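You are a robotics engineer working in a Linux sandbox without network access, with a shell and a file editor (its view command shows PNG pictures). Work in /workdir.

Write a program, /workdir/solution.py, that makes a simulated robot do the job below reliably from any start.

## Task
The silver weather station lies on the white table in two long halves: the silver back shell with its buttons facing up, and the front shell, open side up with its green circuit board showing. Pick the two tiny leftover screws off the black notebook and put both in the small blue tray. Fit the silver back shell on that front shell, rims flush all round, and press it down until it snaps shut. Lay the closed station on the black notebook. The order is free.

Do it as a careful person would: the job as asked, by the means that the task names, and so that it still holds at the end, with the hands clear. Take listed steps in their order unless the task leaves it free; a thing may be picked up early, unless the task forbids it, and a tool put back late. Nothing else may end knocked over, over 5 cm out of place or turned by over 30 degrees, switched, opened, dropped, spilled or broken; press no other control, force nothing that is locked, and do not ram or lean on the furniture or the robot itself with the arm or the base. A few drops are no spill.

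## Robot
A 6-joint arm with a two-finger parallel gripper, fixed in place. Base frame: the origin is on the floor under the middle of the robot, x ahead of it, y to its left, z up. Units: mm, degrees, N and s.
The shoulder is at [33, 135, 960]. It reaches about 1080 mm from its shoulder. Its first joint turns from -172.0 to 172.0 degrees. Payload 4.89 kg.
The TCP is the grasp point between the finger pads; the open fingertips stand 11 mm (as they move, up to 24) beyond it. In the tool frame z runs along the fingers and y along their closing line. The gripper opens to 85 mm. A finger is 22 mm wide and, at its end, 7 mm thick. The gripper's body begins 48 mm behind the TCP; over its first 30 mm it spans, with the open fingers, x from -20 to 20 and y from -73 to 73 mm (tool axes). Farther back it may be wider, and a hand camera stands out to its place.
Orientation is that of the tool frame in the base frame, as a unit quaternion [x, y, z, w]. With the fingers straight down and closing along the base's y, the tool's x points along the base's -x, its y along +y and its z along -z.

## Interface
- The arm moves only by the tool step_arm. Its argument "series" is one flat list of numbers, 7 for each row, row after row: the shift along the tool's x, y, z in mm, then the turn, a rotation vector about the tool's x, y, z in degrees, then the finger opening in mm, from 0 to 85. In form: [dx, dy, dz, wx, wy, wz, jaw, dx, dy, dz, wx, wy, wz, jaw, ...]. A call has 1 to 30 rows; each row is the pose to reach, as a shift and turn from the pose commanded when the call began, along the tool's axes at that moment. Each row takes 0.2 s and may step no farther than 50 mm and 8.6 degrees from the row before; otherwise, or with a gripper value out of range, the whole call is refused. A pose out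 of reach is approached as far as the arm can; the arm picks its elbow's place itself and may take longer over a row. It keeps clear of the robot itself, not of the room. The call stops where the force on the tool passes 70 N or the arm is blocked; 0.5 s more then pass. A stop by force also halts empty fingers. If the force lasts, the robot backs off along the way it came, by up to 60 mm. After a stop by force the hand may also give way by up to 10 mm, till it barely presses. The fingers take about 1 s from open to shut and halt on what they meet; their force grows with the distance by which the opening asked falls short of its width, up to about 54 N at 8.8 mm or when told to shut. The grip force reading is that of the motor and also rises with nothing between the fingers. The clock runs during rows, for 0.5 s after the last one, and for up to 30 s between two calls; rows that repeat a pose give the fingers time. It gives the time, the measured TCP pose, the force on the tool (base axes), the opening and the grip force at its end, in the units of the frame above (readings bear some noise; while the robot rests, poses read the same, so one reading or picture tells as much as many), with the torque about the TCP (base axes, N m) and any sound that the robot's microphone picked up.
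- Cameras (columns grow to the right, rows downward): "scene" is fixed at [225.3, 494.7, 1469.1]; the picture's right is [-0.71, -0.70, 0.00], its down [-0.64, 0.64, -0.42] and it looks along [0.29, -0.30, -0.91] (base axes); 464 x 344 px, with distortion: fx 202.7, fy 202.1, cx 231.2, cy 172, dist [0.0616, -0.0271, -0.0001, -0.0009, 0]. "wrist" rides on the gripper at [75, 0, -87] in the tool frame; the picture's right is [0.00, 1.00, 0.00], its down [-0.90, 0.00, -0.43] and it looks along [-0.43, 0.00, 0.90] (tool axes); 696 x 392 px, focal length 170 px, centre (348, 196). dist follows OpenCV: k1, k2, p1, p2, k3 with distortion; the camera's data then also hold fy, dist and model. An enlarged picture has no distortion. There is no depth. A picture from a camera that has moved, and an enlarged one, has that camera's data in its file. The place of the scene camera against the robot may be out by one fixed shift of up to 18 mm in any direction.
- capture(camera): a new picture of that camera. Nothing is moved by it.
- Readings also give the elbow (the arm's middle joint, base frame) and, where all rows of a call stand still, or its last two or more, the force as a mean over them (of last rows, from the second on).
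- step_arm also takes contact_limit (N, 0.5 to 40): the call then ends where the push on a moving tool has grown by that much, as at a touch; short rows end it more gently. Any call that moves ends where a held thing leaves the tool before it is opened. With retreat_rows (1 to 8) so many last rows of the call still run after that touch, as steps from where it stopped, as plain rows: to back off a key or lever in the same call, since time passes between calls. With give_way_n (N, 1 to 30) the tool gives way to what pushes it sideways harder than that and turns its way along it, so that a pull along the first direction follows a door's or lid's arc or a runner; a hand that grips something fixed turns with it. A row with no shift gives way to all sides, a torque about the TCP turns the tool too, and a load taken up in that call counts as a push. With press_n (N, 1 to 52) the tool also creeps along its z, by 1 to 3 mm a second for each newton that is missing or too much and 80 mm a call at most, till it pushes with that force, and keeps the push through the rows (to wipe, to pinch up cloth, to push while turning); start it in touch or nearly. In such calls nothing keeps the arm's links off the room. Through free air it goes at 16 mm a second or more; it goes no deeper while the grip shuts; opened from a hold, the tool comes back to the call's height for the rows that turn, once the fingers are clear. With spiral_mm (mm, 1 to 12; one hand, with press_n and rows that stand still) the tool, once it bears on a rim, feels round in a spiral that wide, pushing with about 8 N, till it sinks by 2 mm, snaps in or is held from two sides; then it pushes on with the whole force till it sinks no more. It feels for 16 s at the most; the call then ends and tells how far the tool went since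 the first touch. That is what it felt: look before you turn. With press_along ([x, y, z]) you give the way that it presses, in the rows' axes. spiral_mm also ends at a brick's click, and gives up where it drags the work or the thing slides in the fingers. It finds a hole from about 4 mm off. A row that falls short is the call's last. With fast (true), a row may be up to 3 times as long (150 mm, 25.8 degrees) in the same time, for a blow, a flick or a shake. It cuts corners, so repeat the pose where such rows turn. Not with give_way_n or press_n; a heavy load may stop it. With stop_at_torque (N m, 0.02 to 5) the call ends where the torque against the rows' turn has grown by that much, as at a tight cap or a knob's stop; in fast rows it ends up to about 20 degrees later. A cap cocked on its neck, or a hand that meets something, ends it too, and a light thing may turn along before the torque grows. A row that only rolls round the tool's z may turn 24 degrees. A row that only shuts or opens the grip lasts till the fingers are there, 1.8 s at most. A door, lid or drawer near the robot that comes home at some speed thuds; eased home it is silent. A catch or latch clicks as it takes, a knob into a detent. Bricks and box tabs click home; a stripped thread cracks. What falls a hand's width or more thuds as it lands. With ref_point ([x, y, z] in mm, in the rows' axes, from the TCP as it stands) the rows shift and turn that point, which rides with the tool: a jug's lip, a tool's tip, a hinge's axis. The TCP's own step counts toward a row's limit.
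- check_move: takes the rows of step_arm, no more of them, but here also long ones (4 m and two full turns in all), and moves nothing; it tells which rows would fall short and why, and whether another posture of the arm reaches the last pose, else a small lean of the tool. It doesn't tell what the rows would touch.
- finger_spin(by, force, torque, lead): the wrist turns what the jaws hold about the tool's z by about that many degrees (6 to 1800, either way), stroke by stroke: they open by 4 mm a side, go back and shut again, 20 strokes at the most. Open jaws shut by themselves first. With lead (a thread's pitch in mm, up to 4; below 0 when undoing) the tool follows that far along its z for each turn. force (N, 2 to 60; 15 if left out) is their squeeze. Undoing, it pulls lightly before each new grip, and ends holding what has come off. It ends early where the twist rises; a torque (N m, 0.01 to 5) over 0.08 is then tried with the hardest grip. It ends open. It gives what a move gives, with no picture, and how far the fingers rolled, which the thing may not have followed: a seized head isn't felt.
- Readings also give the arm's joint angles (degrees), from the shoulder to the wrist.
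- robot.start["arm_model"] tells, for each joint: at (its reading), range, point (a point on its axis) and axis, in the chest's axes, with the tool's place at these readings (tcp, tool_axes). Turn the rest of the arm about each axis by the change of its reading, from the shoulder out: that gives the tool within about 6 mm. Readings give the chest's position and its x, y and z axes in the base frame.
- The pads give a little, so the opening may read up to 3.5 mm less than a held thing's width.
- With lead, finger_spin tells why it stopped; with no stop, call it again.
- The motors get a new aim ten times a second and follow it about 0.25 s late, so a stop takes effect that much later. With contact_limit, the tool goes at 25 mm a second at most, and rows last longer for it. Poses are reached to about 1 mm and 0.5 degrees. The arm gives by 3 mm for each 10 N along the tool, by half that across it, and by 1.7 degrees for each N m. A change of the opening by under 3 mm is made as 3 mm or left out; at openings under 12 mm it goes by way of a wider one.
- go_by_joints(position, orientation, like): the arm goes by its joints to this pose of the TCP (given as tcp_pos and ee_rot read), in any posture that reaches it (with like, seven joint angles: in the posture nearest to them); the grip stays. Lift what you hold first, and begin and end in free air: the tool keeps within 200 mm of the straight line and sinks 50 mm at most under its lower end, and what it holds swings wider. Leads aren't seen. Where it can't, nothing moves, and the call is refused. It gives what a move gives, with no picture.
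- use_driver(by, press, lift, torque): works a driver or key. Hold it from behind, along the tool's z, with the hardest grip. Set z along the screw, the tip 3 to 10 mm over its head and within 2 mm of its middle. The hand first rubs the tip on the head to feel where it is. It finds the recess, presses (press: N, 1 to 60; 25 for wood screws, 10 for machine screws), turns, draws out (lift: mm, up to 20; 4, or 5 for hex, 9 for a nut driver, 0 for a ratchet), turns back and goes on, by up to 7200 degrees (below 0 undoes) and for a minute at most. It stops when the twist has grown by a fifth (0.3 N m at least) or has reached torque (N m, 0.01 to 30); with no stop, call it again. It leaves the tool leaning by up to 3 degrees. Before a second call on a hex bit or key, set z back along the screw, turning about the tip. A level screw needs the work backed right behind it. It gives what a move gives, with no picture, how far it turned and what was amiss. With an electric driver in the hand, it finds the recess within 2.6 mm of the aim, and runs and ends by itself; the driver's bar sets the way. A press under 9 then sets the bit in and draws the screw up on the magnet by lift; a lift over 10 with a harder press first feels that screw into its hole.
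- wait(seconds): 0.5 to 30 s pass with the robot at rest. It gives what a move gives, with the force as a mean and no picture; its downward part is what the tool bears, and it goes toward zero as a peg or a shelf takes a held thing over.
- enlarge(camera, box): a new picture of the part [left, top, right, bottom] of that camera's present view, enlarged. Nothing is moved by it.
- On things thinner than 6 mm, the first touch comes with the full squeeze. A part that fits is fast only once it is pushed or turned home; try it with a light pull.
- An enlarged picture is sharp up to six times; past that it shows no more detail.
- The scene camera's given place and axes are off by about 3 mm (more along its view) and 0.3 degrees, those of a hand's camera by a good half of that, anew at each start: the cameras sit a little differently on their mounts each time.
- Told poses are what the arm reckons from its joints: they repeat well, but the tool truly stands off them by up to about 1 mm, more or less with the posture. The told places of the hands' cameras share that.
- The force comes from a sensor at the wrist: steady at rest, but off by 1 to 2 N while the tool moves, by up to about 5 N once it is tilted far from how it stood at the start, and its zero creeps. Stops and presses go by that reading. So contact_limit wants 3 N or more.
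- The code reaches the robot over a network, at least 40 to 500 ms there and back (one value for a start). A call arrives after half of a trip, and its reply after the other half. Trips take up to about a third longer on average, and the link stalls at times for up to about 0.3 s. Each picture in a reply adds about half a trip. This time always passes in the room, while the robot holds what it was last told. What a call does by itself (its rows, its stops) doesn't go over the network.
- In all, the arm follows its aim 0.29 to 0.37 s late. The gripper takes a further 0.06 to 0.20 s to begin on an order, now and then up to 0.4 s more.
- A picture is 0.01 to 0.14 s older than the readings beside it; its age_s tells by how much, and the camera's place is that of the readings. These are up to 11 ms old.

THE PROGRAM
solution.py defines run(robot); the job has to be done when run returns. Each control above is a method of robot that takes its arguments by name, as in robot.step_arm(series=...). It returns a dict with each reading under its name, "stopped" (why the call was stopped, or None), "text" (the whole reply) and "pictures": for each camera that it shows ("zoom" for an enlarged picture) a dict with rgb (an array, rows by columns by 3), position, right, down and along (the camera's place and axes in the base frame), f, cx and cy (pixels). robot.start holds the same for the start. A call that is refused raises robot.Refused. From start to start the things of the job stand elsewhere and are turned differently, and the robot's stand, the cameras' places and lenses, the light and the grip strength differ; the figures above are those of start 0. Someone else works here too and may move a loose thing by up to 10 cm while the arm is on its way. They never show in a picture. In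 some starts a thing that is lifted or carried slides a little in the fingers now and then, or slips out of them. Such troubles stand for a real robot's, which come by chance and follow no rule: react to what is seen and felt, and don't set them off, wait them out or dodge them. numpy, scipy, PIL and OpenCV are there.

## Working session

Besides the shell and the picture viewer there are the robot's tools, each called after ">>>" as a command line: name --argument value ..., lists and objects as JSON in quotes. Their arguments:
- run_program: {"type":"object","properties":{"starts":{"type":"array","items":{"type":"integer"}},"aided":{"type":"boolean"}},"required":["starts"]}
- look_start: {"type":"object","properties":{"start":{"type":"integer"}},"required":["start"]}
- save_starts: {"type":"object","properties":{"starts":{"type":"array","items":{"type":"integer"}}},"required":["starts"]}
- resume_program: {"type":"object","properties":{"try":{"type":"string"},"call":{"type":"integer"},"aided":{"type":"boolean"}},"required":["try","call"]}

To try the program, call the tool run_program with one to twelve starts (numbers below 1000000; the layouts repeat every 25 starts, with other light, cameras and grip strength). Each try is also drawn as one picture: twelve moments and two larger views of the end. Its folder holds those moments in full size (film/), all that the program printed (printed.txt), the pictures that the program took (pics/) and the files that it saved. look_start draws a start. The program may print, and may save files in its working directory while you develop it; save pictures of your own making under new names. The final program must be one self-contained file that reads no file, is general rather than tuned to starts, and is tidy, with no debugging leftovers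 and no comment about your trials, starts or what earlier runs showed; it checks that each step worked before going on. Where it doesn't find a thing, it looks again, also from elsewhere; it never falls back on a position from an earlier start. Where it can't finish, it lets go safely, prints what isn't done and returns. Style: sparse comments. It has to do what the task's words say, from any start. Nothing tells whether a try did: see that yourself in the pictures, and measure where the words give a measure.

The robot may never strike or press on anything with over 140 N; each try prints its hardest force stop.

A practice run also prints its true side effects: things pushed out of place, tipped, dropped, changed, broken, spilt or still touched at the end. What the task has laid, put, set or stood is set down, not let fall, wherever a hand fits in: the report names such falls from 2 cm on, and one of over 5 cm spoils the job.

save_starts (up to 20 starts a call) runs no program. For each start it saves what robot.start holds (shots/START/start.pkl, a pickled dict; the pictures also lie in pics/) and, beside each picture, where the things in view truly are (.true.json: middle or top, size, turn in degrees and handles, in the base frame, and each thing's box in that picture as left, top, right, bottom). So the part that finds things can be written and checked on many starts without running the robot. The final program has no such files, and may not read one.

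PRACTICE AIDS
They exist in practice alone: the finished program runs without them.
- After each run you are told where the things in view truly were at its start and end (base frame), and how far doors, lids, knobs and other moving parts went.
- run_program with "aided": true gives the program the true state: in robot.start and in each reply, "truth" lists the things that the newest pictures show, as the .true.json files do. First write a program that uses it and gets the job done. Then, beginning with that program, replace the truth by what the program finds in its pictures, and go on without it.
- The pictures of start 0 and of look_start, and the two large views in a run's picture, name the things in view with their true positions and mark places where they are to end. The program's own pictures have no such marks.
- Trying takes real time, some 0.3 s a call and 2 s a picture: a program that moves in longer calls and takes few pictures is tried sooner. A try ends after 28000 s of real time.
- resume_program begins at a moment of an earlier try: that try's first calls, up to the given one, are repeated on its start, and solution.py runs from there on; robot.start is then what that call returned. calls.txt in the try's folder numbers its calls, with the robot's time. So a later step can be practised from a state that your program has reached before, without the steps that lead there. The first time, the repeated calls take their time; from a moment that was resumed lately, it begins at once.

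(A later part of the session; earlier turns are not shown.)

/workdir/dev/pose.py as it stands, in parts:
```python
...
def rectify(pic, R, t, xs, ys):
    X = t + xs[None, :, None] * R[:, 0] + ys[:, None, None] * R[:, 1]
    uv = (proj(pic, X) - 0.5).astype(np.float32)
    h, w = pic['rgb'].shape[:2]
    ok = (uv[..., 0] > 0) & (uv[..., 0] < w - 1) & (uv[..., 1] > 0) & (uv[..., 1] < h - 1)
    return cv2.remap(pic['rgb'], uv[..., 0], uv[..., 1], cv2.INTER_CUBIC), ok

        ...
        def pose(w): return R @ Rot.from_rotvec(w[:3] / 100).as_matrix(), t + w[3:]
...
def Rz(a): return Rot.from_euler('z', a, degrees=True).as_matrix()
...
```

```bash
cd /workdir && cat dev/ex9.py; cat dev/show.py; ls runs; ls runs/012_start0; cat shots/0/pics/*.true.json | head -120
```

```text
def run(robot):
    a = Arm(robot)
    T = {t['name']: t for t in robot.start['truth']}
    F = np.array(T['silver weather station']['centre']); N = np.array(T['notebook']['centre']); TR = np.array(T['screw tray']['centre'])
    def keep(tag, r):
        p = list(r['pictures'].values())[0]
        pickle.dump(dict(pic=p, truth=r['truth'], opening=a.last['opening']), open(tag + '.pkl', 'wb'))
    def mv(p, R, jaw=None, hold=2):
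        r = a.move(p, R, jaw, hold=hold)
        if 'short' in r['text']:
            print(r['text']); a.R, a.p = tool(r)
    for k, (b, rc) in enumerate(((45, 580), (70, 600), (45, 730), (20, 600))):
        R = down(b + 180, -20)
        c = np.array([rc * np.cos(np.radians(b)), rc * np.sin(np.radians(b)), 1010])
        mv(c - R @ [75, 0, -87], R, 85)
        keep(f'sv{k}', robot.capture(camera='wrist'))
    R = down(225)
    mv(np.r_[N[:2], 870] + R @ [-55, 0, 0], R)
    keep('nb', robot.capture(camera='wrist'))
    for k, s in enumerate((-52, 52)):
        keep(f'nb{k}', zoom_at(robot, a, N + R @ [10, s, 0], 130))
    b = np.degrees(np.arctan2(TR[1], TR[0]))
    R = down(b + 180, -25)
    mv(np.r_[TR[:2], 880] + down(b + 180) @ [110, 0, 0], R)
    keep('tray', zoom_at(robot, a, TR, 110))
    mv(None, None, 0, 6)
    keep('shut', robot.enlarge(camera='wrist', box=[290, 190, 406, 255]))
    mv(None, None, 85, 6)
import cv2,numpy as np,glob,sys
d=sys.argv[1]; lo=int(sys.argv[2]) if len(sys.argv)>2 else 0; hi=int(sys.argv[3]) if len(sys.argv)>3 else 999
cols=int(sys.argv[4]) if len(sys.argv)>4 else 3
d=sorted(glob.glob(f'runs/{d}*'))[0]
fs=[f for f in sorted(glob.glob(d+'/pics/*.png')) if not f.split('/')[-1].startswith('000')]
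print(len(fs)); fs=fs[lo:hi]
I=[]
w=1860//cols if cols>2 else 696; h=w*392//696
for f in fs:
    im=cv2.resize(cv2.imread(f),(w,h),interpolation=cv2.INTER_AREA); cv2.putText(im,f.split('/')[-1][:-4],(5,20),0,0.6,(0,0,255),2); I.append(im)
while len(I)%cols: I.append(I[0]*0)
cv2.imwrite('pics/a.png',np.vstack([np.hstack(I[i:i+cols]) for i in range(0,len(I),cols)]))
002_start1
004_start0
005_start0
006_start0
007_start0
008_start0
009_start0
010_start0
011_start0
012_start0
012_start1
012_start10
012_start11
012_start2
012_start3
012_start4
012_start5
012_start6
012_start7
012_start8
012_start9
calls.txt
film
film.png
nb.pkl
nb0.pkl
nb1.pkl
pics
printed.txt
shut.pkl
solution.py
sv0.pkl
sv1.pkl
sv2.pkl
sv3.pkl
tray.pkl
{"time_s": 0.0, "things": [{"name": "screw tray", "centre": [720.0, 652.0, 770.0], "size": [90.0, 70.0, 16.0], "yaw": -144.0, "tilt": 2, "foot_top_z": [760.0, 780.0], "box": [80, 180, 116, 203]}, {"name": "silver weather station", "centre": [566.0, 495.0, 767.0], "size": [235.0, 85.0, 14.0], "yaw": -45.0, "tilt": 0, "foot_top_z": [760.0, 774.0], "box": [149, 161, 178, 224]}, {"name": "notebook", "centre": [750.0, 283.0, 766.0], "size": [155.0, 210.0, 13.0], "yaw": 45.0, "tilt": 0, "foot_top_z": [760.0, 773.0], "box": [153, 106, 197, 149]}]}{"time_s": 0.0, "things": [{"name": "screw tray", "centre": [720.0, 652.0, 770.0], "size": [90.0, 70.0, 16.0], "yaw": -144.0, "tilt": 2, "foot_top_z": [760.0, 780.0], "box": [501, 223, 546, 263]}, {"name": "silver weather station", "centre": [566.0, 495.0, 767.0], "size": [235.0, 85.0, 14.0], "yaw": -45.0, "tilt": 0, "foot_top_z": [760.0, 774.0], "box": [422, 130, 546, 227]}, {"name": "notebook", "centre": [750.0, 283.0, 766.0], "size": [155.0, 210.0, 13.0], "yaw": 45.0, "tilt": 0, "foot_top_z": [760.0, 773.0], "box": [321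, 208, 411, 287]}]}
```

```bash
cd /workdir && cat > dev/m1.py <<'E'
import pickle,cv2,numpy as np,sys
tag=sys.argv[1]
I=[]
for s in range(12):
    d=pickle.load(open(f'runs/012_start{s}/{tag}.pkl','rb'))
    im=cv2.resize(d['pic']['rgb'][...,::-1],(620,349),interpolation=cv2.INTER_AREA).copy()
    cv2.putText(im,str(s),(5,20),0,0.7,(0,0,255),2); I.append(im)
cv2.imwrite('pics/a.png',np.vstack([np.hstack(I[i:i+3]) for i in range(0,12,3)]))
E
python3 dev/m1.py sv0; python3 -c "
import pickle
d=pickle.load(open('runs/012_start0/sv0.pkl','rb'))
for t in d['truth']: print(t)
print({k:v for k,v in d['pic'].items() if k!='rgb'})
s=pickle.load(open('shots/0/start.pkl','rb'))
print(s.keys()); print({k:v for k,v in s['pictures']['scene'].items() if k!='rgb'}); print(s['arm_model'])
"
```

```text
{'name': 'screw tray', 'centre': [720.0, 652.0, 770.0], 'size': [90.0, 70.0, 16.0], 'yaw': -144.0, 'tilt': 2, 'foot_top_z': [760.0, 780.0]}
{'name': 'silver weather station', 'centre': [566.0, 495.0, 767.0], 'size': [235.0, 85.0, 14.0], 'yaw': -45.0, 'tilt': 0, 'foot_top_z': [760.0, 774.0]}
{'name': 'notebook', 'centre': [750.0, 283.0, 766.0], 'size': [155.0, 210.0, 13.0], 'yaw': 45.0, 'tilt': 0, 'foot_top_z': [760.0, 773.0]}
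{'name': 'silver station back shell', 'centre': [354.0, 707.0, 770.0], 'size': [235.0, 85.0, 19.0], 'yaw': -45.0, 'tilt': 1, 'foot_top_z': [760.0, 781.0]}
{'name': 'silver station battery cover', 'centre': [303.0, 758.0, 779.0], 'size': [62.0, 30.0, 3.0], 'yaw': -45.0, 'tilt': 1, 'foot_top_z': [777.0, 781.0]}
{'name': 'stand cord', 'centre': [865.0, 501.0, 765.0], 'corners': [[583.0, 859.0, 764.0], [576.0, 841.0, 762.0], [1183.0, 203.0, 851.0], [1184.0, 203.0, 819.0]], 'top_z': 851.0}
{'name': 'cross-head screwdriver', 'centre': [449.0, 866.0, 769.0], 'size': [165.0, 18.0, 18.0], 'yaw': -25.0, 'tilt': 0, 'foot_top_z': [760.0, 778.0]}
{'position': array([ 410.4,  411.3, 1010.4]), 'right': array([-0.7092,  0.705 , -0.0021]), 'down': array([0.4933, 0.4983, 0.7131]), 'along': array([ 0.5038,  0.5047, -0.7011]), 'f': 170.2, 'cx': 348.0, 'cy': 196.0, 'age_s': 0.021}
dict_keys(['stopped', 'text', 'time_s', 'tcp_pos', 'ee_rot', 'contact_force', 'ft_torque', 'opening', 'finger_force', 'joint angles', 'elbow', 'chest position', 'chest axes', 'pictures', 'arm_model'])
{'position': array([ 225.3,  494.7, 1469.1]), 'right': array([-0.7092, -0.705 ,  0.    ]), 'down': array([-0.641 ,  0.6449, -0.4162]), 'along': array([ 0.2934, -0.2952, -0.9093]), 'f': 202.7, 'cx': 231.2, 'cy': 172.0, 'fy': 202.1, 'dist': array([ 0.0616, -0.0271, -0.0001, -0.0009,  0.    ]), 'model': 'radial', 'age_s': 0.11}
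{'at': [11.29, 2.86, 0.0, 107.57, 110.43, 90.03, 11.27], 'range': [[-170.0, 170.0], [-95.0, 112.0], [0.0, 0.0], [2.0, 164.0], [-66.0, 273.0], [-170.0, 170.0], [-175.0, 175.0]], 'point': [[60.0, 0.0, 0.0], [33.0, 135.3, 0.0], [33.0, 135.3, 0.0], [79.4, 11.0, 424.5], [439.7, 82.9, 287.6], [414.8, 207.4, 287.6], [512.9, 227.0, 187.6]], 'axis': [[0.0, 0.0, 1.0], [-0.1957, 0.9807, 0.0], [0.0, 0.0, 0.0], [-0.1957, 0.9807, 0.0], [0.1957, -0.9807, 0.0], [-0.9807, -0.1957, 0.0], [0.0001, -0.0005, -1.0]], 'slides': [False, False, False, False, False, False, False], 'tcp': [512.9, 226.9, 45.6], 'tool_axes': [[-1.0, -0.0003, -0.0001], [-0.0003, 1.0, -0.0005], [0.0001, -0.0005, -1.0]]}
```

View /workdir/pics/a.png

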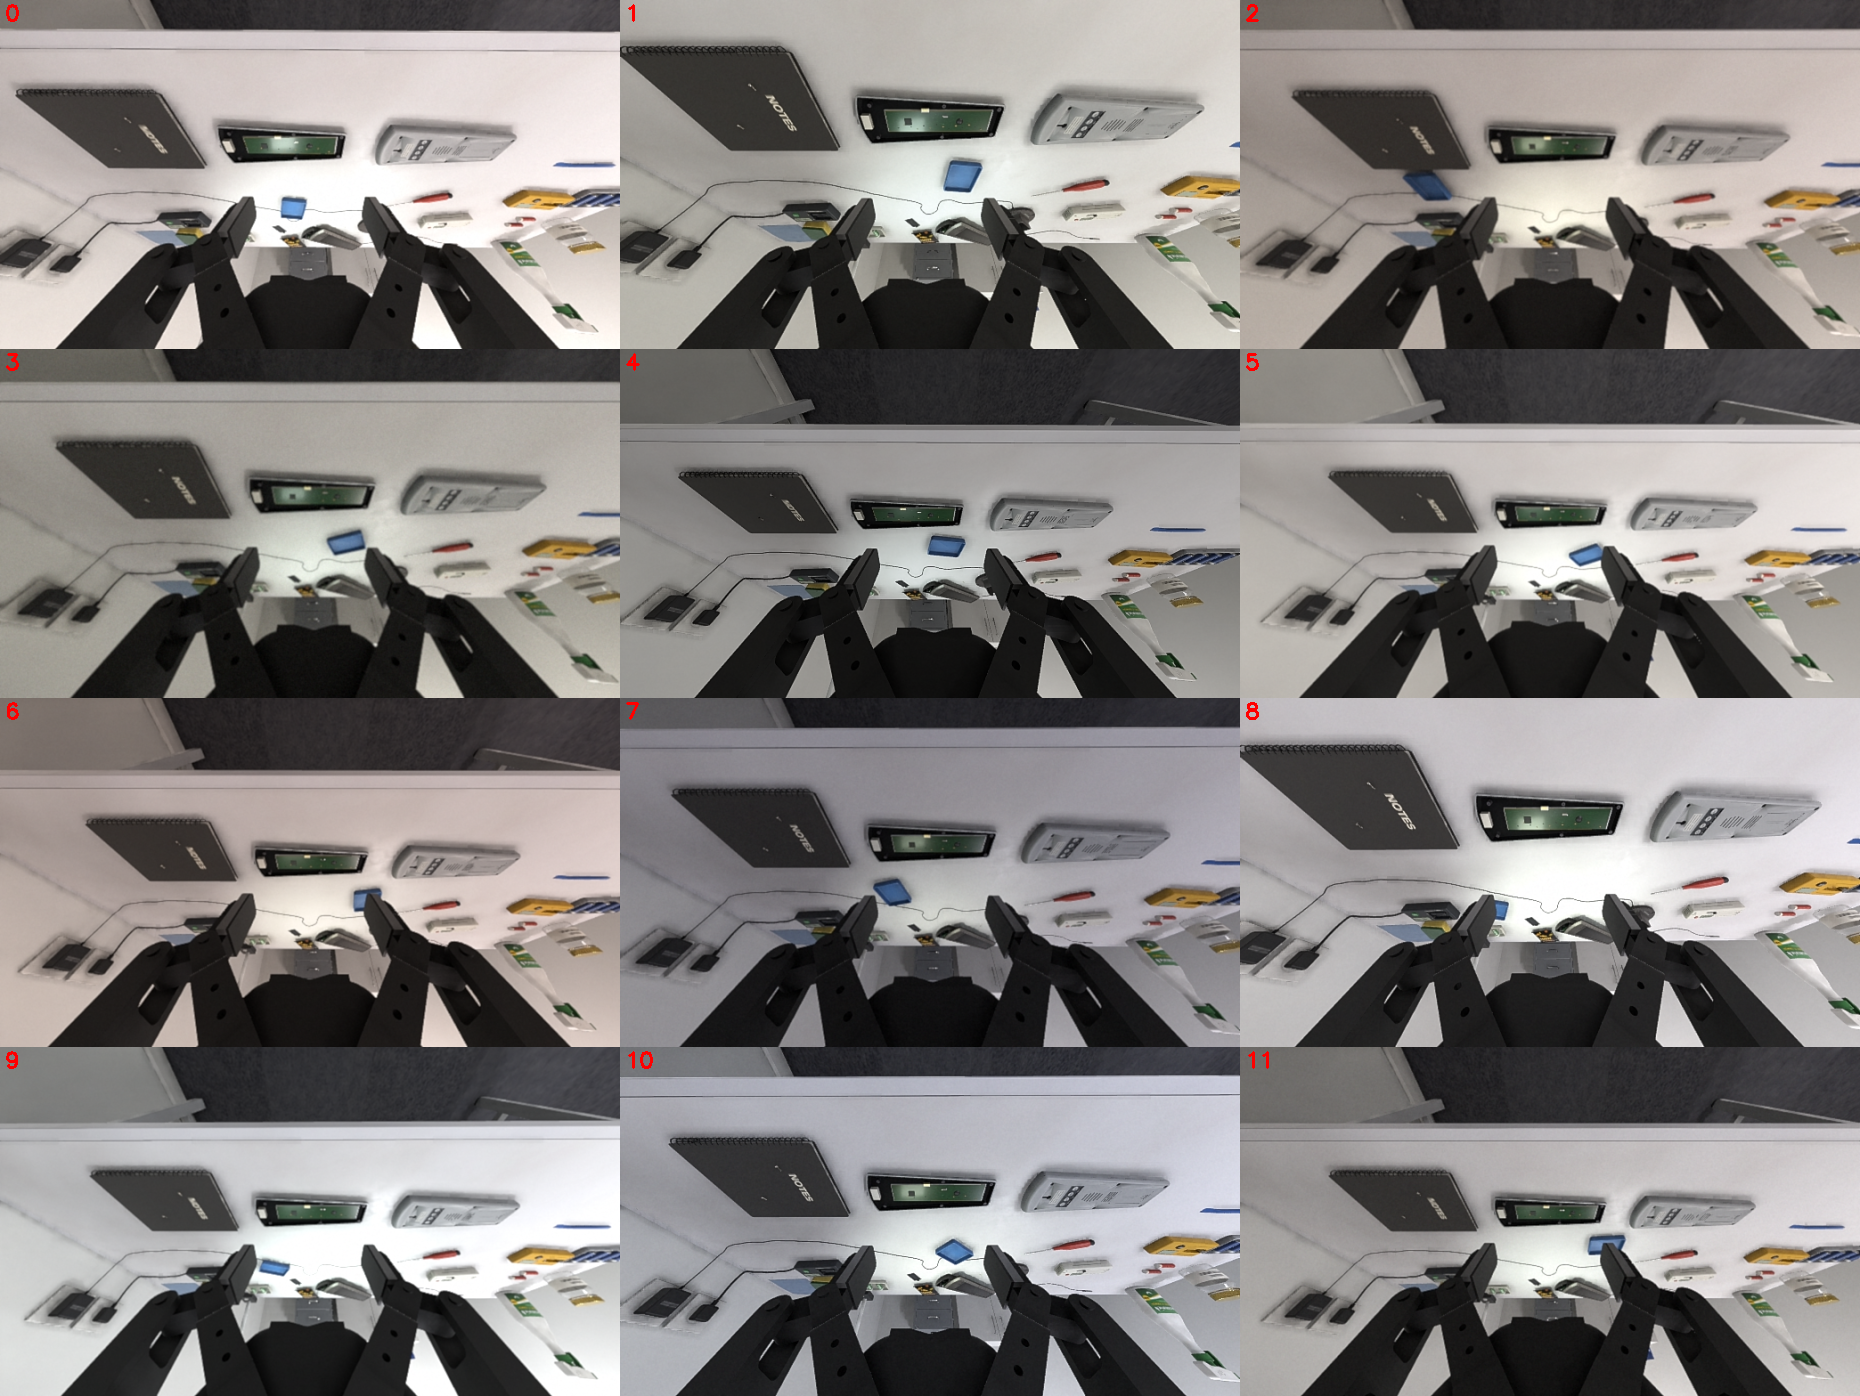

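```bash
cd /workdir && cat > dev/m2.py <<'E'
import sys; sys.path.insert(0,'dev')
exec(open('dev/base.py').read()); exec(open('dev/pose.py').read())
I=[]
for s in (0,2,3,7,9,1):
    d=pickle.load(open(f'runs/012_start{s}/sv0.pkl','rb'))
    T={t['name']:t for t in d['truth']}
    row=[]
    for n,z in (('silver weather station',772),('silver station back shell',779)):
        c=np.array(T[n]['centre']); c[2]=z
        im,ok=rectify(d['pic'],Rz(-45),c,np.arange(-150,150,0.4),np.arange(60,-60,-0.4))
        row.append(im[...,::-1])
    I.append(np.hstack(row))
cv2.imwrite('pics/a.png',np.vstack(I))
for s in range(25):
    p=pickle.load(open(f'shots/{s}/start.pkl','rb')); c=p['pictures']['scene']
    X=c['position']+c['along']*(760-c['position'][2])/c['along'][2]
    print(s,c['position'].round(),X.round(),round(np.degrees(np.arctan2(X[1],X[0]))),p['tcp_pos'],p['joint angles'][0])
E
python3 dev/m2.py
```

```text
0 [ 225.  495. 1469.] [454. 264. 760.] 30 [512.9, 226.9, 1005.5] 11.3
1 [ 397.  646. 1468.] [280. 498. 760.] 61 [210.2, 393.8, 1068.9] 50.5
2 [ 228. -485. 1320.] [1024.  974.  760.] 44 [118.4, 504.3, 1056.0] 68.1
3 [ 231.  649. 1312.] [676. 591. 760.] 41 [468.6, 372.4, 1074.6] 28.3
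4 [  63. -638. 1322.] [1991. 1193.  760.] 31 [583.6, 128.2, 1009.5] -0.6
5 [ 224. -483. 1321.] [ 709. 1531.  760.] 65 [547.1, 121.7, 1000.9] -1.5
6 [ 396.  646. 1468.] [249. 496. 760.] 63 [113.4, 598.1, 1069.0] 72.0
7 [  61. -636. 1482.] [2025. 1950.  760.] 44 [402.1, 406.6, 1032.8] 35.3
8 [  56. -488. 1474.] [429. 281. 760.] 33 [258.3, 546.0, 1031.4] 56.7
9 [  52. -634. 1318.] [229. 576. 760.] 68 [535.1, 165.8, 1035.1] 3.6
10 [ 229.  646. 1310.] [543. 487. 760.] 42 [346.4, 436.2, 1051.2] 41.8
11 [ 226.  496. 1309.] [434. 348. 760.] 39 [256.0, 354.4, 1069.3] 41.7
12 [  58. -488. 1475.] [608. 323. 760.] 28 [279.6, 504.6, 1073.6] 52.4
13 [  59. -635. 1481.] [1699. 2088.  760.] 51 [502.0, 367.2, 1012.5] 26.2
14 [ 232.  648. 1472.] [843. 545. 760.] 33 [543.0, -20.9, 1092.1] -18.6
15 [ 228.  494. 1470.] [624. 217. 760.] 19 [554.7, -78.2, 1064.9] -24.6
16 [  59. -484. 1324.] [3756. 5770.  760.] 57 [107.5, 444.6, 1095.4] 66.4
17 [  55. -633. 1480.] [ 758. 1737.  760.] 66 [220.5, 528.3, 1068.4] 59.0
18 [  61.  652. 1471.] [617. 732. 760.] 50 [335.6, 281.8, 1035.6] 25.8
19 [  62.  497. 1472.] [665. 359. 760.] 28 [372.4, 286.8, 1003.5] 24.1
20 [  61. -490. 1315.] [651.  78. 760.] 7 [303.9, 476.6, 1064.3] 48.4
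21 [  61. -637. 1320.] [1228.  693.  760.] 29 [308.3, 328.1, 1070.1] 33.9
22 [  63.  651. 1473.] [782. 695. 760.] 42 [644.7, -42.2, 1048.4] -17.3
23 [  54. -633. 1322.] [ 660. 1863.  760.] 70 [506.7, 239.9, 999.8] 12.9
24 [ 224. -483. 1480.] [ 807. 1771.  760.] 65 [128.3, 535.3, 1010.6] 68.3
```

View /workdir/pics/a.png

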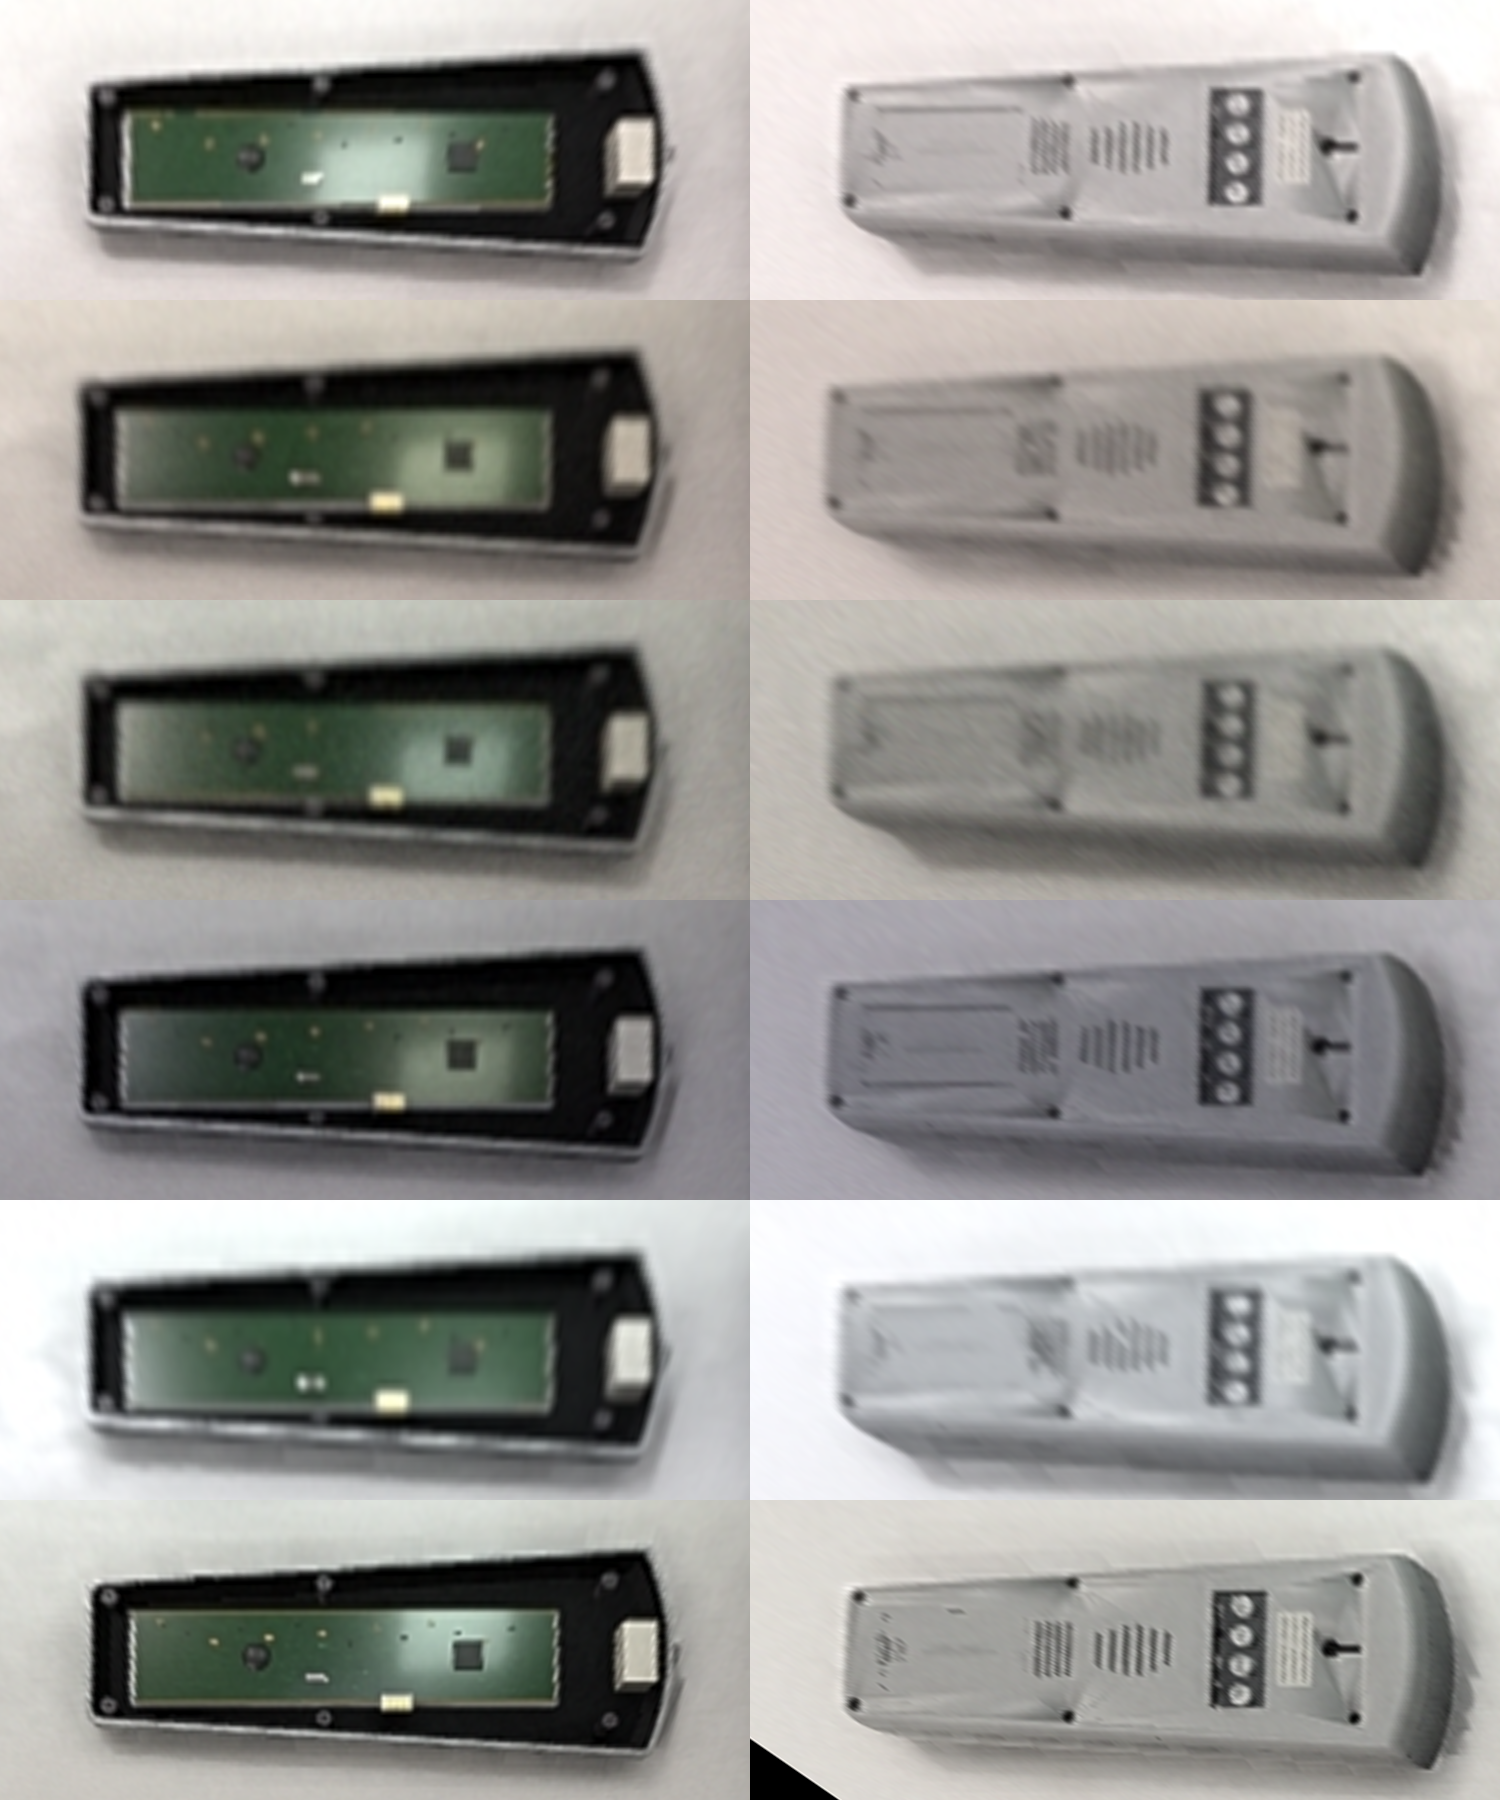

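```bash
cd /workdir && cat > dev/find.py <<'E'
import numpy as np, cv2
from scipy.spatial.transform import Rotation as Rot
TABLE = 760.0
SIX = [(x, s * y) for x, y in ((-108, 21.74), (-22, 26.87), (92, 28)) for s in (1, -1)]
def Rz(a): return Rot.from_euler('z', a, degrees=True).as_matrix()
def project(pic, X):
    d = np.asarray(X, float) - pic['position']
    z = np.maximum(d @ pic['along'], 1e-3)
    return np.stack([pic['cx'] + pic['f'] * (d @ pic['right']) / z, pic['cy'] + pic['f'] * (d @ pic['down']) / z], -1)

def grid(a, b, res):
    return np.meshgrid(np.arange(-round(a / res), round(a / res) + 1) * res, np.arange(-round(b / res), round(b / res) + 1) * res)

def flatten(pic, image, R, t, a, b, res):
    x, y = grid(a, b, res)
    uv = (project(pic, t + x[..., None] * R[:, 0] + y[..., None] * R[:, 1]) - 0.5).astype(np.float32)
    u, v = uv[..., 0], uv[..., 1]
    seen = (u > 0) & (u < image.shape[1] - 1) & (v > 0) & (v < image.shape[0] - 1)
    xn, yn = (u - pic['cx']) / pic['f'], (v - pic['cy']) / pic['f']
    seen &= (yn < 0.12) | ((abs(xn) < 0.33) & (yn < 0.64))
    return cv2.remap(image, np.clip(u, -1, 9999), np.clip(v, -1, 9999), cv2.INTER_LINEAR, borderMode=cv2.BORDER_REPLICATE), seen

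def box(x, y, x0, x1, h):
    return (x > x0) & (x < x1) & (abs(y) < h)

def outline(x, y):
    return (x > -116) & (x < 117 - y * y / 140) & (abs(y) < 35.6 + 0.0575 * x)

def draw_front(x, y):
    return np.select([box(x, y, 92, 109, 12), box(x, y, -97, 69, 18), outline(x, y)], [-0.3, -0.8, -1.6], 0.0)

def draw_back(x, y):
    holes = np.any([np.hypot(x - a, y - b) < 2.6 for a, b in SIX] + [np.hypot(x - 82, y) < 4, box(x, y, 82, 92, 1.6)], 0)
    keys = np.any([np.hypot(x - 45.5, abs(y) - b) < 4.3 for b in (5.7, 17.2)], 0)
    vents = box(x, y, -36, -22, 11) | box(x, y, -12, 17, 9)
    return np.select([holes, keys, box(x, y, 34, 56, 24), vents, box(x, y, 62, 74, 15), outline(x, y)], [-0.9, -0.2, -0.9, -0.42, -0.1, -0.27], 0.0)

def draw_notebook(x, y):
    return -1.1 * box(x, y, -105, 105, 77.5)

def draw_tray(x, y):
    return 0.8 * box(x, y, -45, 45, 35)

def brightness(rgb):
    return np.log(rgb.astype(np.float32).mean(2) + 20)

def blueness(rgb):
    c = np.log(rgb.astype(np.float32) + 20)
    b = c[..., 2] - c[..., 0]
    return np.clip(b - np.median(b), 0, 0.8)

LOOKS = {'front': (draw_front, brightness, 128, 52, 12, 360), 'back': (draw_back, brightness, 114, 30, 19.5, 360),
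         'notebook': (draw_notebook, brightness, 120, 92, 13, 180), 'tray': (draw_tray, blueness, 62, 52, 10, 180)}

def match(pic, image, kind, t, yaws, reach, res):
    draw, _, a, b, _, _ = LOOKS[kind]
    k = 4
    x, y = grid(a, b, res)
    T = np.mean([draw(x + i * res / k, y + j * res / k) for i in np.arange(k) - 1.5 for j in np.arange(k) - 1.5], 0).astype(np.float32)
    T = cv2.GaussianBlur(T, (0, 0), 0.8)
    T -= T.mean()
    ones = np.ones_like(T) / T.size
    best = []
    for yaw in yaws:
        R = Rz(yaw)
        im, seen = flatten(pic, image, R, t, a + reach, b + reach, res)
        if not seen.any(): continue
        im = cv2.GaussianBlur(np.where(seen, im - np.median(im[seen]), 0).astype(np.float32), (0, 0), 0.7)
        mean = lambda m: cv2.matchTemplate(m.astype(np.float32), ones, cv2.TM_CCORR)
        cov = cv2.matchTemplate(im, T, cv2.TM_CCORR) / T.size
        var = np.maximum(mean(im * im) - mean(im) ** 2, 0.3 * T.var())
        s = cov / np.sqrt(var * T.var()) * np.clip(mean(seen) * 5 - 3.8, 0, 1)
        j, i = np.unravel_index(s.argmax(), s.shape)
        best.append((s[j, i], t + R @ [(i - (s.shape[1] - 1) / 2) * res, (j - (s.shape[0] - 1) / 2) * res, 0], yaw))
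    return sorted(best, key=lambda r: -r[0])

def spot(pic, kind, around, reach):
    _, feature, _, _, height, turn = LOOKS[kind]
    image = feature(pic['rgb'])
    t = np.r_[around[:2], TABLE + height]
    rough = match(pic, cv2.GaussianBlur(image, (0, 0), 1.0), kind, t, np.arange(0, turn, 6), reach, 3.0)
    tried, found = [], []
    for s, p, yaw in rough:
        if len(tried) < 4 and all(np.linalg.norm(p - q) > 30 or abs((yaw - w + 180) % 360 - 180) > 20 for q, w in tried):
            tried.append((p, yaw))
            found += match(pic, image, kind, p, yaw + np.arange(-6, 6.1, 1), 8, 1.0)[:1]
    return sorted(found, key=lambda r: -r[0])
E
cat > dev/t1.py <<'E'
import pickle,time,sys
exec(open('dev/find.py').read())
N={'front':'silver weather station','back':'silver station back shell','notebook':'notebook','tray':'screw tray'}
for s in range(12):
    T={}
    for k in range(4): T.update({t['name']:t for t in pickle.load(open(f'runs/012_start{s}/sv{k}.pkl','rb'))['truth']})
    for k in range(4):
        d=pickle.load(open(f'runs/012_start{s}/sv{k}.pkl','rb')); p=d['pic']
        out=f'{s} sv{k} '
        t0=time.time()
        for kind in N:
            c=p['position']+p['along']*180
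            r=spot(p,kind,c,380)
            tr=np.array(T[N[kind]]['centre'])
            good=[x for x in r if np.linalg.norm((x[1]-tr)[:2])<25 and (kind in('tray','notebook') or abs((x[2]+45+180)%360-180)<10)]
            bad=[x for x in r if np.linalg.norm((x[1]-tr)[:2])>=40 or (kind in('front','back') and abs((x[2]+45+180)%360-180)>20)]
            out+=f'| {kind[0]} '+(f'{good[0][0]:.2f} {np.linalg.norm((good[0][1]-tr)[:2]):4.1f}' if good else '  -      ')+(f' ({bad[0][0]:.2f})' if bad else ' ( -  )')
        print(out,f'{time.time()-t0:.1f}s',flush=True)
E
timeout 560 python3 dev/t1.py
```

```text
0 sv0 | f 0.82  3.3 (0.62)| b 0.82  1.8 (0.69)| n 0.89  4.7 (0.51)| t 0.87  4.8 ( -  ) 2.9s
0 sv1 | f   -       (0.52)| b 0.84  0.6 (0.57)| n   -       (0.60)| t 0.73  8.2 (0.27) 2.7s
0 sv2 | f 0.37  6.9 (0.52)| b 0.81  2.3 (0.57)| n   -       (0.39)| t 0.92  4.3 ( -  ) 2.6s
0 sv3 | f 0.70  2.4 (0.53)| b   -       (0.57)| n 0.94  3.0 ( -  )| t   -       ( -  ) 2.6s
1 sv0 | f 0.86  3.2 (0.62)| b 0.86  0.6 (0.70)| n 0.86  1.2 ( -  )| t 0.93  1.4 ( -  ) 2.7s
1 sv1 | f   -       (0.53)| b 0.85  1.1 (0.57)| n   -       (0.33)| t 0.88  5.6 ( -  ) 2.7s
1 sv2 | f   -       (0.47)| b   -       (0.69)| n   -       (0.42)| t 0.96  1.4 ( -  ) 2.7s
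1 sv3 | f   -       (0.55)| b   -       (0.51)| n 0.94  2.6 ( -  )| t 0.72 14.4 ( -  ) 2.9s
2 sv0 | f 0.82  3.2 (0.61)| b 0.83  5.4 (0.66)| n 0.85  5.5 ( -  )| t 0.57 24.5 ( -  ) 2.8s
2 sv1 | f   -       (0.53)| b 0.81  2.5 (0.54)| n   -       (0.61)| t   -       (0.05) 2.8s
2 sv2 | f 0.36  6.0 (0.50)| b   -       (0.69)| n   -       (0.36)| t 0.86  2.5 ( -  ) 2.8s
2 sv3 | f   -       (0.53)| b   -       (0.54)| n 0.87  2.4 ( -  )| t 0.76  4.0 ( -  ) 2.8s
3 sv0 | f 0.80  1.8 (0.60)| b 0.79  6.1 (0.65)| n 0.92  9.8 ( -  )| t 0.78  2.5 ( -  ) 2.7s
3 sv1 | f   -       (0.54)| b 0.76  2.9 (0.54)| n   -       (0.59)| t 0.93  3.7 ( -  ) 2.9s
3 sv2 | f 0.45  7.8 (0.50)| b   -       (0.68)| n   -       (0.40)| t 0.95  3.0 ( -  ) 2.8s
3 sv3 | f   -       (0.54)| b   -       (0.53)| n 0.91  1.3 ( -  )| t 0.78  9.6 ( -  ) 2.9s
4 sv0 | f 0.84  1.1 (0.64)| b 0.83  3.7 (0.68)| n 0.85  2.9 (0.53)| t 0.87  6.6 ( -  ) 2.9s
4 sv1 | f   -       (0.55)| b 0.84  3.5 (0.53)| n   -       (0.60)| t 0.80  8.9 ( -  ) 2.9s
4 sv2 | f 0.91  1.3 (0.64)| b 0.87  4.7 (0.66)| n   -       (0.43)| t 0.92  6.4 ( -  ) 3.1s
4 sv3 | f 0.71  1.7 (0.54)| b   -       (0.57)| n 0.94  0.8 ( -  )| t 0.72 18.6 ( -  ) 2.9s
5 sv0 | f 0.82  2.0 (0.61)| b 0.83  4.8 (0.67)| n 0.93  9.6 ( -  )| t 0.73 12.4 ( -  ) 2.8s
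5 sv1 | f 0.78  8.5 (0.61)| b 0.83  1.6 (0.54)| n   -       (0.62)| t   -       (0.25) 2.9s
5 sv2 | f 0.88  0.8 (0.64)| b 0.87  4.1 (0.70)| n   -       (0.29)| t 0.93  3.5 ( -  ) 2.8s
5 sv3 | f 0.71  3.9 (0.52)| b   -       (0.55)| n 0.93  2.0 ( -  )| t 0.68 13.0 (0.29) 2.8s
6 sv0 | f 0.80  5.5 (0.60)| b 0.82  4.7 (0.67)| n 0.92 10.3 ( -  )| t   -       (0.11) 2.8s
6 sv1 | f 0.73  8.6 (0.62)| b 0.82  3.4 (0.55)| n   -       (0.60)| t   -       (0.36) 2.8s
6 sv2 | f 0.88  5.3 (0.64)| b 0.88  4.6 (0.70)| n   -       (0.34)| t 0.89  3.3 ( -  ) 2.9s
6 sv3 | f 0.65  4.5 (0.54)| b   -       (0.57)| n 0.92  6.4 ( -  )| t 0.37  6.3 (0.21) 2.9s
7 sv0 | f 0.83  1.9 (0.60)| b 0.84  4.0 (0.69)| n 0.91  2.3 ( -  )| t 0.88  2.9 ( -  ) 2.9s
7 sv1 | f   -       (0.54)| b 0.83  0.6 (0.56)| n   -       (0.61)| t 0.73  4.8 ( -  ) 2.9s
7 sv2 | f   -       (0.48)| b   -       (0.69)| n   -       (0.35)| t 0.92  1.4 ( -  ) 3.1s
7 sv3 | f   -       (0.55)| b   -       (0.54)| n 0.93  1.6 ( -  )| t 0.80  4.5 ( -  ) 3.0s
8 sv0 | f 0.87  3.1 (0.62)| b 0.87  0.8 (0.70)| n 0.85  1.1 ( -  )| t   -       (0.12) 3.0s
8 sv1 | f   -       (0.52)| b 0.87  0.5 (0.57)| n   -       (0.32)| t   -       (0.27) 3.0s
8 sv2 | f   -       (0.49)| b   -       (0.70)| n   -       (0.42)| t 0.92  3.8 ( -  ) 2.9s
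8 sv3 | f   -       (0.55)| b   -       (0.48)| n 0.94  3.0 ( -  )| t   -       (0.25) 2.9s
9 sv0 | f 0.80  3.5 (0.61)| b 0.78  1.6 (0.68)| n 0.93 10.3 ( -  )| t 0.78  7.2 ( -  ) 2.8s
9 sv1 | f 0.76  6.8 (0.61)| b 0.79  1.4 (0.55)| n   -       (0.60)| t   -       (0.16) 2.9s
9 sv2 | f 0.87  1.8 (0.64)| b 0.87  1.3 (0.71)| n   -       (0.29)| t 0.64 17.1 ( -  ) 3.0s
9 sv3 | f 0.65  7.4 (0.53)| b   -       (0.57)| n 0.92  4.8 ( -  )| t   -       (0.12) 3.1s
10 sv0 | f 0.84  1.8 (0.60)| b 0.86  2.2 (0.67)| n 0.88  2.0 (0.55)| t 0.82  9.7 ( -  ) 3.0s
10 sv1 | f   -       (0.54)| b 0.85  1.6 (0.58)| n   -       (0.61)| t 0.52 23.1 ( -  ) 3.0s
10 sv2 | f   -       (0.47)| b   -       (0.68)| n   -       (0.35)| t 0.89  5.6 ( -  ) 2.9s
10 sv3 | f   -       (0.56)| b   -       (0.55)| n 0.93  0.5 ( -  )| t 0.58 21.3 ( -  ) 3.0s
11 sv0 | f 0.81  3.8 (0.62)| b 0.80  2.6 (0.69)| n 0.93  8.3 ( -  )| t   -       (0.28) 2.9s
11 sv1 | f 0.77  5.4 (0.62)| b 0.80  1.3 (0.55)| n   -       (0.61)| t   -       ( -  ) 3.0s
11 sv2 | f 0.88  1.9 (0.64)| b 0.85  3.6 (0.70)| n   -       (0.33)| t 0.91  2.1 ( -  ) 3.1s
11 sv3 | f 0.71  8.4 (0.54)| b   -       (0.57)| n 0.92  5.8 ( -  )| t 0.73 24.2 (0.29) 3.0s
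```

```bash
cd /workdir && cat dev/ex4.py dev/ex5.py dev/ex6.py dev/ex8.py | cut -c1-220; cat runs/008_start0/printed.txt | cut -c1-200 | head -60
```

```text
def run(robot):
    a = Arm(robot)
    T = {t['name']: t for t in robot.start['truth']}
    F = np.array(T['silver weather station']['centre']); B = F + [-212, 212, 0]
    u = np.array([1, -1, 0]) / 2 ** .5; v = np.array([1, 1, 0]) / 2 ** .5
    a.move([F[0], F[1], 1000], down(135))
    for nm, P in (('F', F), ('B', B)):
        for k, (yaw, tilt, du, dv, z) in enumerate([(135, 25.5, 0, 0, 950), (135, 25.5, 0, -70, 950), (135, 0, -100, 0, 950), (225, 0, 0, -110, 930), (225, -25, 0, -190, 900), (315, 0, 100, 0, 950), (315, 25.5, 0, 0, 950
            R = down(yaw, tilt)
            c = np.array([P[0], P[1], z]) + du * u + dv * v
            r = a.move(c - R @ [75, 0, -87], R, hold=5)
            brief(nm, r)
            if yaw == 225:
                pts = [P + s * u + [0, 0, 7] for s in (-65, 65)]
            else:
                pts = [P + s * u + [0, 0, 7] for s in (-85, 0, 85)]
            for j, X in enumerate(pts):
                r = zoom_at(robot, a, X, 80); a.save(f'{nm}_{k}_{j}', r)
        a.move(a.p + [0, 0, 50], down(225))

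def run(robot):
    a = Arm(robot)
    T = {t['name']: t for t in robot.start['truth']}
    F = np.array(T['silver weather station']['centre']); B = F + [-212, 212, 0]
    u = np.array([1, -1, 0]) / 2 ** .5; v = np.array([1, 1, 0]) / 2 ** .5
    def look(model, R, t, xs, half=100, s0=4):
        return [zoom_at(robot, a, t + R @ [x, 0, 0], half)['pictures']['zoom'] for x in xs]
    G = -8
    a.move([F[0], F[1], 950], down(135))
    a.move(np.r_[F[:2], 830] + G * u, hold=5)
    RF, tF = Rz(-45), np.r_[F[:2], 772]
    RF, tF = fit(look(FRONT, RF, tF, (-95, -20, 80)), FRONT, RF, tF)
    a.move(np.r_[B[:2], 840] + G * u, hold=5)
    RB, tB = Rz(-45), np.r_[B[:2], 779.5]
    RB, tB = fit(look(BACK, RB, tB, (-95, -20, 80)), BACK, RB, tB)
    brief('down', a.move(np.r_[tB[:2], 779.5] + G * u, step=10, hold=3, contact_limit=6))
    brief('grip', a.move(jaw=64, hold=6))
    brief('lift', a.move(a.p + [0, 0, 50], step=8, hold=4))
    robot.capture(camera='wrist')
    tB = tB + [0, 0, 50]
    ps = look(BACK, RB, tB, (-95, -15), 120)
    RB, tB = fit(ps, BACK, RB, tB)
    Rt, pt = pic_tool(ps[0])
    Rh, th = Rt.T @ RB, Rt.T @ (tB - pt)
    print('in hand', th, Rot.from_matrix(Rh).as_euler('ZYX', degrees=True))
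    Rg = RF @ Rh.T
    pg = tF + [0, 0, 19] - Rg @ th
    a.move(pg + [0, 0, 40] - 100 * v, Rg, hold=4)
    robot.capture(camera='wrist')
    fit(look(FRONT, RF, tF, (-95, -10), 100), FRONT, RF, tF)
    a.move(pg + [0, 0, 40], Rg)
    def servo(p, R):
        for k in range(5):
            r = a.last; Rm, pm = tool(r)
            e = p - pm; w = Rot.from_matrix(R @ Rm.T).as_rotvec()
            print('   servo', e.round(2), np.degrees(w).round(2))
            if np.linalg.norm(e[:2]) < 0.2 and np.degrees(np.linalg.norm(w)) < 0.1: break
            a.move(a.p + e, Rot.from_rotvec(w).as_matrix() @ a.R, hold=4)
    a.move(pg + [0, 0, 8], Rg, step=10, hold=4)
    servo(pg + [0, 0, 8], Rg)
    print('goal', pg)
    brief('touch', a.move(a.p - [0, 0, 12], step=0.7, contact_limit=4))
    ps = look(BACK, RF, tF + [0, 0, 19], (-95, -15), 120); fit(ps, BACK, RF, tF + [0, 0, 21])
    for k in range(9):
        brief('push', a.move(a.p - [0, 0, 1.5], hold=3))
        if a.last['contact_force'][2] > 40: break
    ps = look(BACK, RF, tF + [0, 0, 19], (-95, -15), 120); fit(ps, BACK, RF, tF + [0, 0, 20])
    brief('ease', a.move(a.p + [0, 0, 0.3 * a.last['contact_force'][2]], hold=3))
    brief('open', a.move(jaw=85, hold=4))
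    a.move(a.p + [0, 0, 50], hold=4)
    ps = look(BACK, RF, tF + [0, 0, 19], (-95, -20, 80)); fit(ps, BACK, RF, tF + [0, 0, 19])
    R = down(225, -25)
    a.move(np.r_[F[:2], 900] - 190 * v - R @ [75, 0, -87], R, hold=3)
    for x in (-70, 70): zoom_at(robot, a, tF + x * u, 80)

def run(robot):
    a = Arm(robot)
    r = robot.wait(seconds=0.5); a.last = r
    a.p = np.array(r['tcp_pos']); a.R = Rot.from_quat(r['ee_rot']).as_matrix()
    u = np.array([1, -1, 0]) / 2 ** .5; v = np.array([1, 1, 0]) / 2 ** .5
    def look(model, R, t, xs, half=100, s0=4):
        return [zoom_at(robot, a, t + R @ [x, 0, 0], half)['pictures']['zoom'] for x in xs]
    RF, tF = Rz(-45), np.array([566.5, 495.2, 772])
    home = a.p.copy()
    for x in (0, -45, 70):
        P = tF + x * u
        a.move(np.r_[P[:2], 840], down(135), 0, hold=3)
        a.move(np.r_[P[:2], 822], down(135), 0, hold=1)
        brief('touch', a.move(a.p - [0, 0, 12], step=1, contact_limit=4))
        for n in (15, 25, 32, 38, 45, 52):
            r = robot.step_arm(series=[0, 0, 0, 0, 0, 0, 0] * 8, press_n=n)
            brief('press %d' % n, r)
        a.p = np.array(r['tcp_pos'])
        brief('up', a.move(a.p + [0, 0, 35], hold=1))
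        a.move(home, down(135), 85, hold=4)
        ps = look(BACK, RF, tF + [0, 0, 19], (-95, -20, 80)); fit(ps, BACK, RF, tF + [0, 0, 19])
    R = down(225, -25)
    a.move(np.r_[tF[:2], 900] - 190 * v - R @ [75, 0, -87], R, hold=3)
    for x in (-70, 70): zoom_at(robot, a, tF + x * u, 80)

def run(robot):
    a = Arm(robot)
    r = robot.wait(seconds=0.5); a.last = r
    a.p = np.array(r['tcp_pos']); a.R = Rot.from_quat(r['ee_rot']).as_matrix(); a.jaw = 64
    u = np.array([1, -1, 0]) / 2 ** .5; v = np.array([1, 1, 0]) / 2 ** .5
    def look(model, R, t, xs, half=100, s0=4):
        return [zoom_at(robot, a, t + R @ [x, 0, 0], half)['pictures']['zoom'] for x in xs]
    RF, tF = Rz(-45), np.array([566, 495.1, 772])
    Rh = Rot.from_euler('ZYX', [-179.98, -0.07, 178.76], degrees=True).as_matrix(); th = np.array([-7.27, -0.41, 0])
    def held():
        Rt, pt = tool(a.last)
        R, t = Rt @ Rh, pt + Rt @ th
        ps = look(BACK, R, t, (-95, -15), 120); R, t = fit(ps, BACK, R, t)
        Rt, pt = pic_tool(ps[0])
        return R, t, Rt.T @ R, Rt.T @ (t - pt)
    for off in ((0, 0, 0), (0, 1, 0), (0, 2, 0), (1, 0, 0), (2, 0, 0), (-1.2, 0, 0), (-2, 0, 0), (0, 0, 0.7), (0, -3, 0)):
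        print('=== offset', off)
        a.move(a.p + [0, 0, 30], hold=1)
        a.move(a.p - 100 * v, hold=4)
        _, _, Rh, th = held()
        RF, tF = fit(look(FRONT, RF, tF, (-95, -10), 100), FRONT, RF, tF)
        RF = Rz(Rot.from_matrix(RF).as_euler('ZYX', degrees=True)[0])
        Rg = RF @ Rz(off[2]) @ Rh.T
        pg = tF + [0, 0, 19.85] + RF @ [off[0], off[1], 0] - Rg @ th
        a.move(pg + [0, 0, 30], Rg)
        a.move(pg + [0, 0, 5], Rg, step=10, hold=3)
        Rm, pm = tool(a.last)
        a.move(a.p + (pg + [0, 0, 5] - pm), hold=2)
        brief('touch', a.move(a.p - [0, 0, 8], step=0.7, contact_limit=4))
        for k in range(2):
            R, t, _, _ = held()
            print('   rel', (RF.T @ (t - tF)).round(2), Rot.from_matrix(RF.T @ R).as_euler('ZYX', degrees=True).round(2))
            if k == 0: brief('push', a.move(a.p - [0, 0, 2.5], hold=3))
        a.move(a.p + [0, 0, 8], step=2)
   fit 13 rms 0.15 [565.73 495.06 772.03] [-45.     0.06   0.1 ]
   fit 9 rms 0.11 [354.09 707.82 779.45] [-44.94   0.07  -0.98]
down 12.0 [348.2, 713.1, 779.5] [0.4, 0.1, 0.3] [-0.02, 0.07, 0.02] 85.3 0.0  []
grip 14.7 [348.3, 713.1, 779.9] [0.5, 0.0, 0.5] [0.0, 0.08, 0.02] 72.4 41.1  []
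lift 17.5 [347.9, 712.8, 829.2] [0.0, 0.3, -2.3] [-0.03, 0.02, -0.01] 72.4 41.0  []
   fit 6 rms 0.13 [353.88 707.45 828.99] [-4.495e+01  3.000e-02 -9.800e-01]
in hand [-7.26657759 -0.40651192 -0.03560148] [-1.79979161e+02 -7.44482357e-02  1.78760854e+02]
   fit 8 rms 0.13 [566.   495.14 772.14] [-44.99   0.11   0.25]
   servo [-0.22 -0.02  0.3 ] [ 0.1   0.01 -0.05]
   servo [-0.22 -0.12 -0.3 ] [ 0.1   0.01 -0.05]
   servo [ 0.38  0.58 -0.2 ] [ 0.1   0.01 -0.05]
   servo [-0.22 -0.02  0.2 ] [ 0.1   0.01 -0.05]
   servo [-0.02 -0.52 -0.4 ] [-0.29 -0.32 -0.06]
goal [560.87996595 500.48265037 790.99987584]
touch 36.4 [560.1, 500.1, 792.5] [0.3, 0.1, -0.2] [-0.06, 0.05, 0.01] 72.4 41.6 stopped in row 12: the force on the tool []
   fit 6 rms 0.14 [565.84 494.65 792.27] [-45.45   0.09   0.6 ]
push 38.2 [560.1, 500.0, 792.5] [-0.1, 0.4, 2.2] [-0.12, -0.02, 0.01] 72.4 40.9  []
push 39.7 [560.2, 500.1, 792.3] [-0.1, -1.1, 6.4] [-0.16, 0.15, 0.01] 72.4 41.1  []
push 41.2 [560.4, 500.2, 792.2] [-0.4, -0.2, 7.6] [-0.18, 0.24, 0.02] 72.4 40.8  []
push 42.7 [560.5, 500.3, 792.2] [-0.8, -0.4, 9.4] [-0.22, 0.22, 0.07] 72.4 41.1  []
push 44.2 [560.5, 500.5, 792.1] [-3.0, -2.2, 15.2] [-0.3, 0.13, 0.1] 72.4 41.5  []
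push 45.6 [560.6, 500.6, 792.0] [-3.1, -1.9, 16.4] [-0.34, 0.16, 0.13] 72.4 41.6  []
push 47.1 [560.6, 501.2, 791.8] [-4.8, -2.3, 20.1] [-0.35, 0.02, 0.1] 72.4 40.9  []
push 48.6 [560.6, 501.3, 791.6] [-5.3, -3.3, 22.7] [-0.32, 0.01, 0.01] 72.4 41.8  []
push 50.1 [560.5, 500.9, 790.9] [-5.7, -3.5, 23.5] [-0.32, 0.0, -0.03] 72.4 41.6  []
   fit 6 rms 0.14 [566.56 495.33 791.89] [-45.07   0.13   0.11]
ease 51.9 [560.8, 500.8, 791.0] [-3.7, -2.0, 11.8] [-0.2, -0.09, 0.0] 72.4 41.7  []
open 54.8 [560.7, 500.8, 791.2] [-0.3, -0.1, 0.3] [0.02, -0.03, -0.01] 85.3 0.0  []
   fit 9 rms 0.12 [566.86 495.36 791.86] [-45.06   0.07   0.16]
```

```bash
cd /workdir && python3 dev/m1.py nb0
```

```text
(no output)
```

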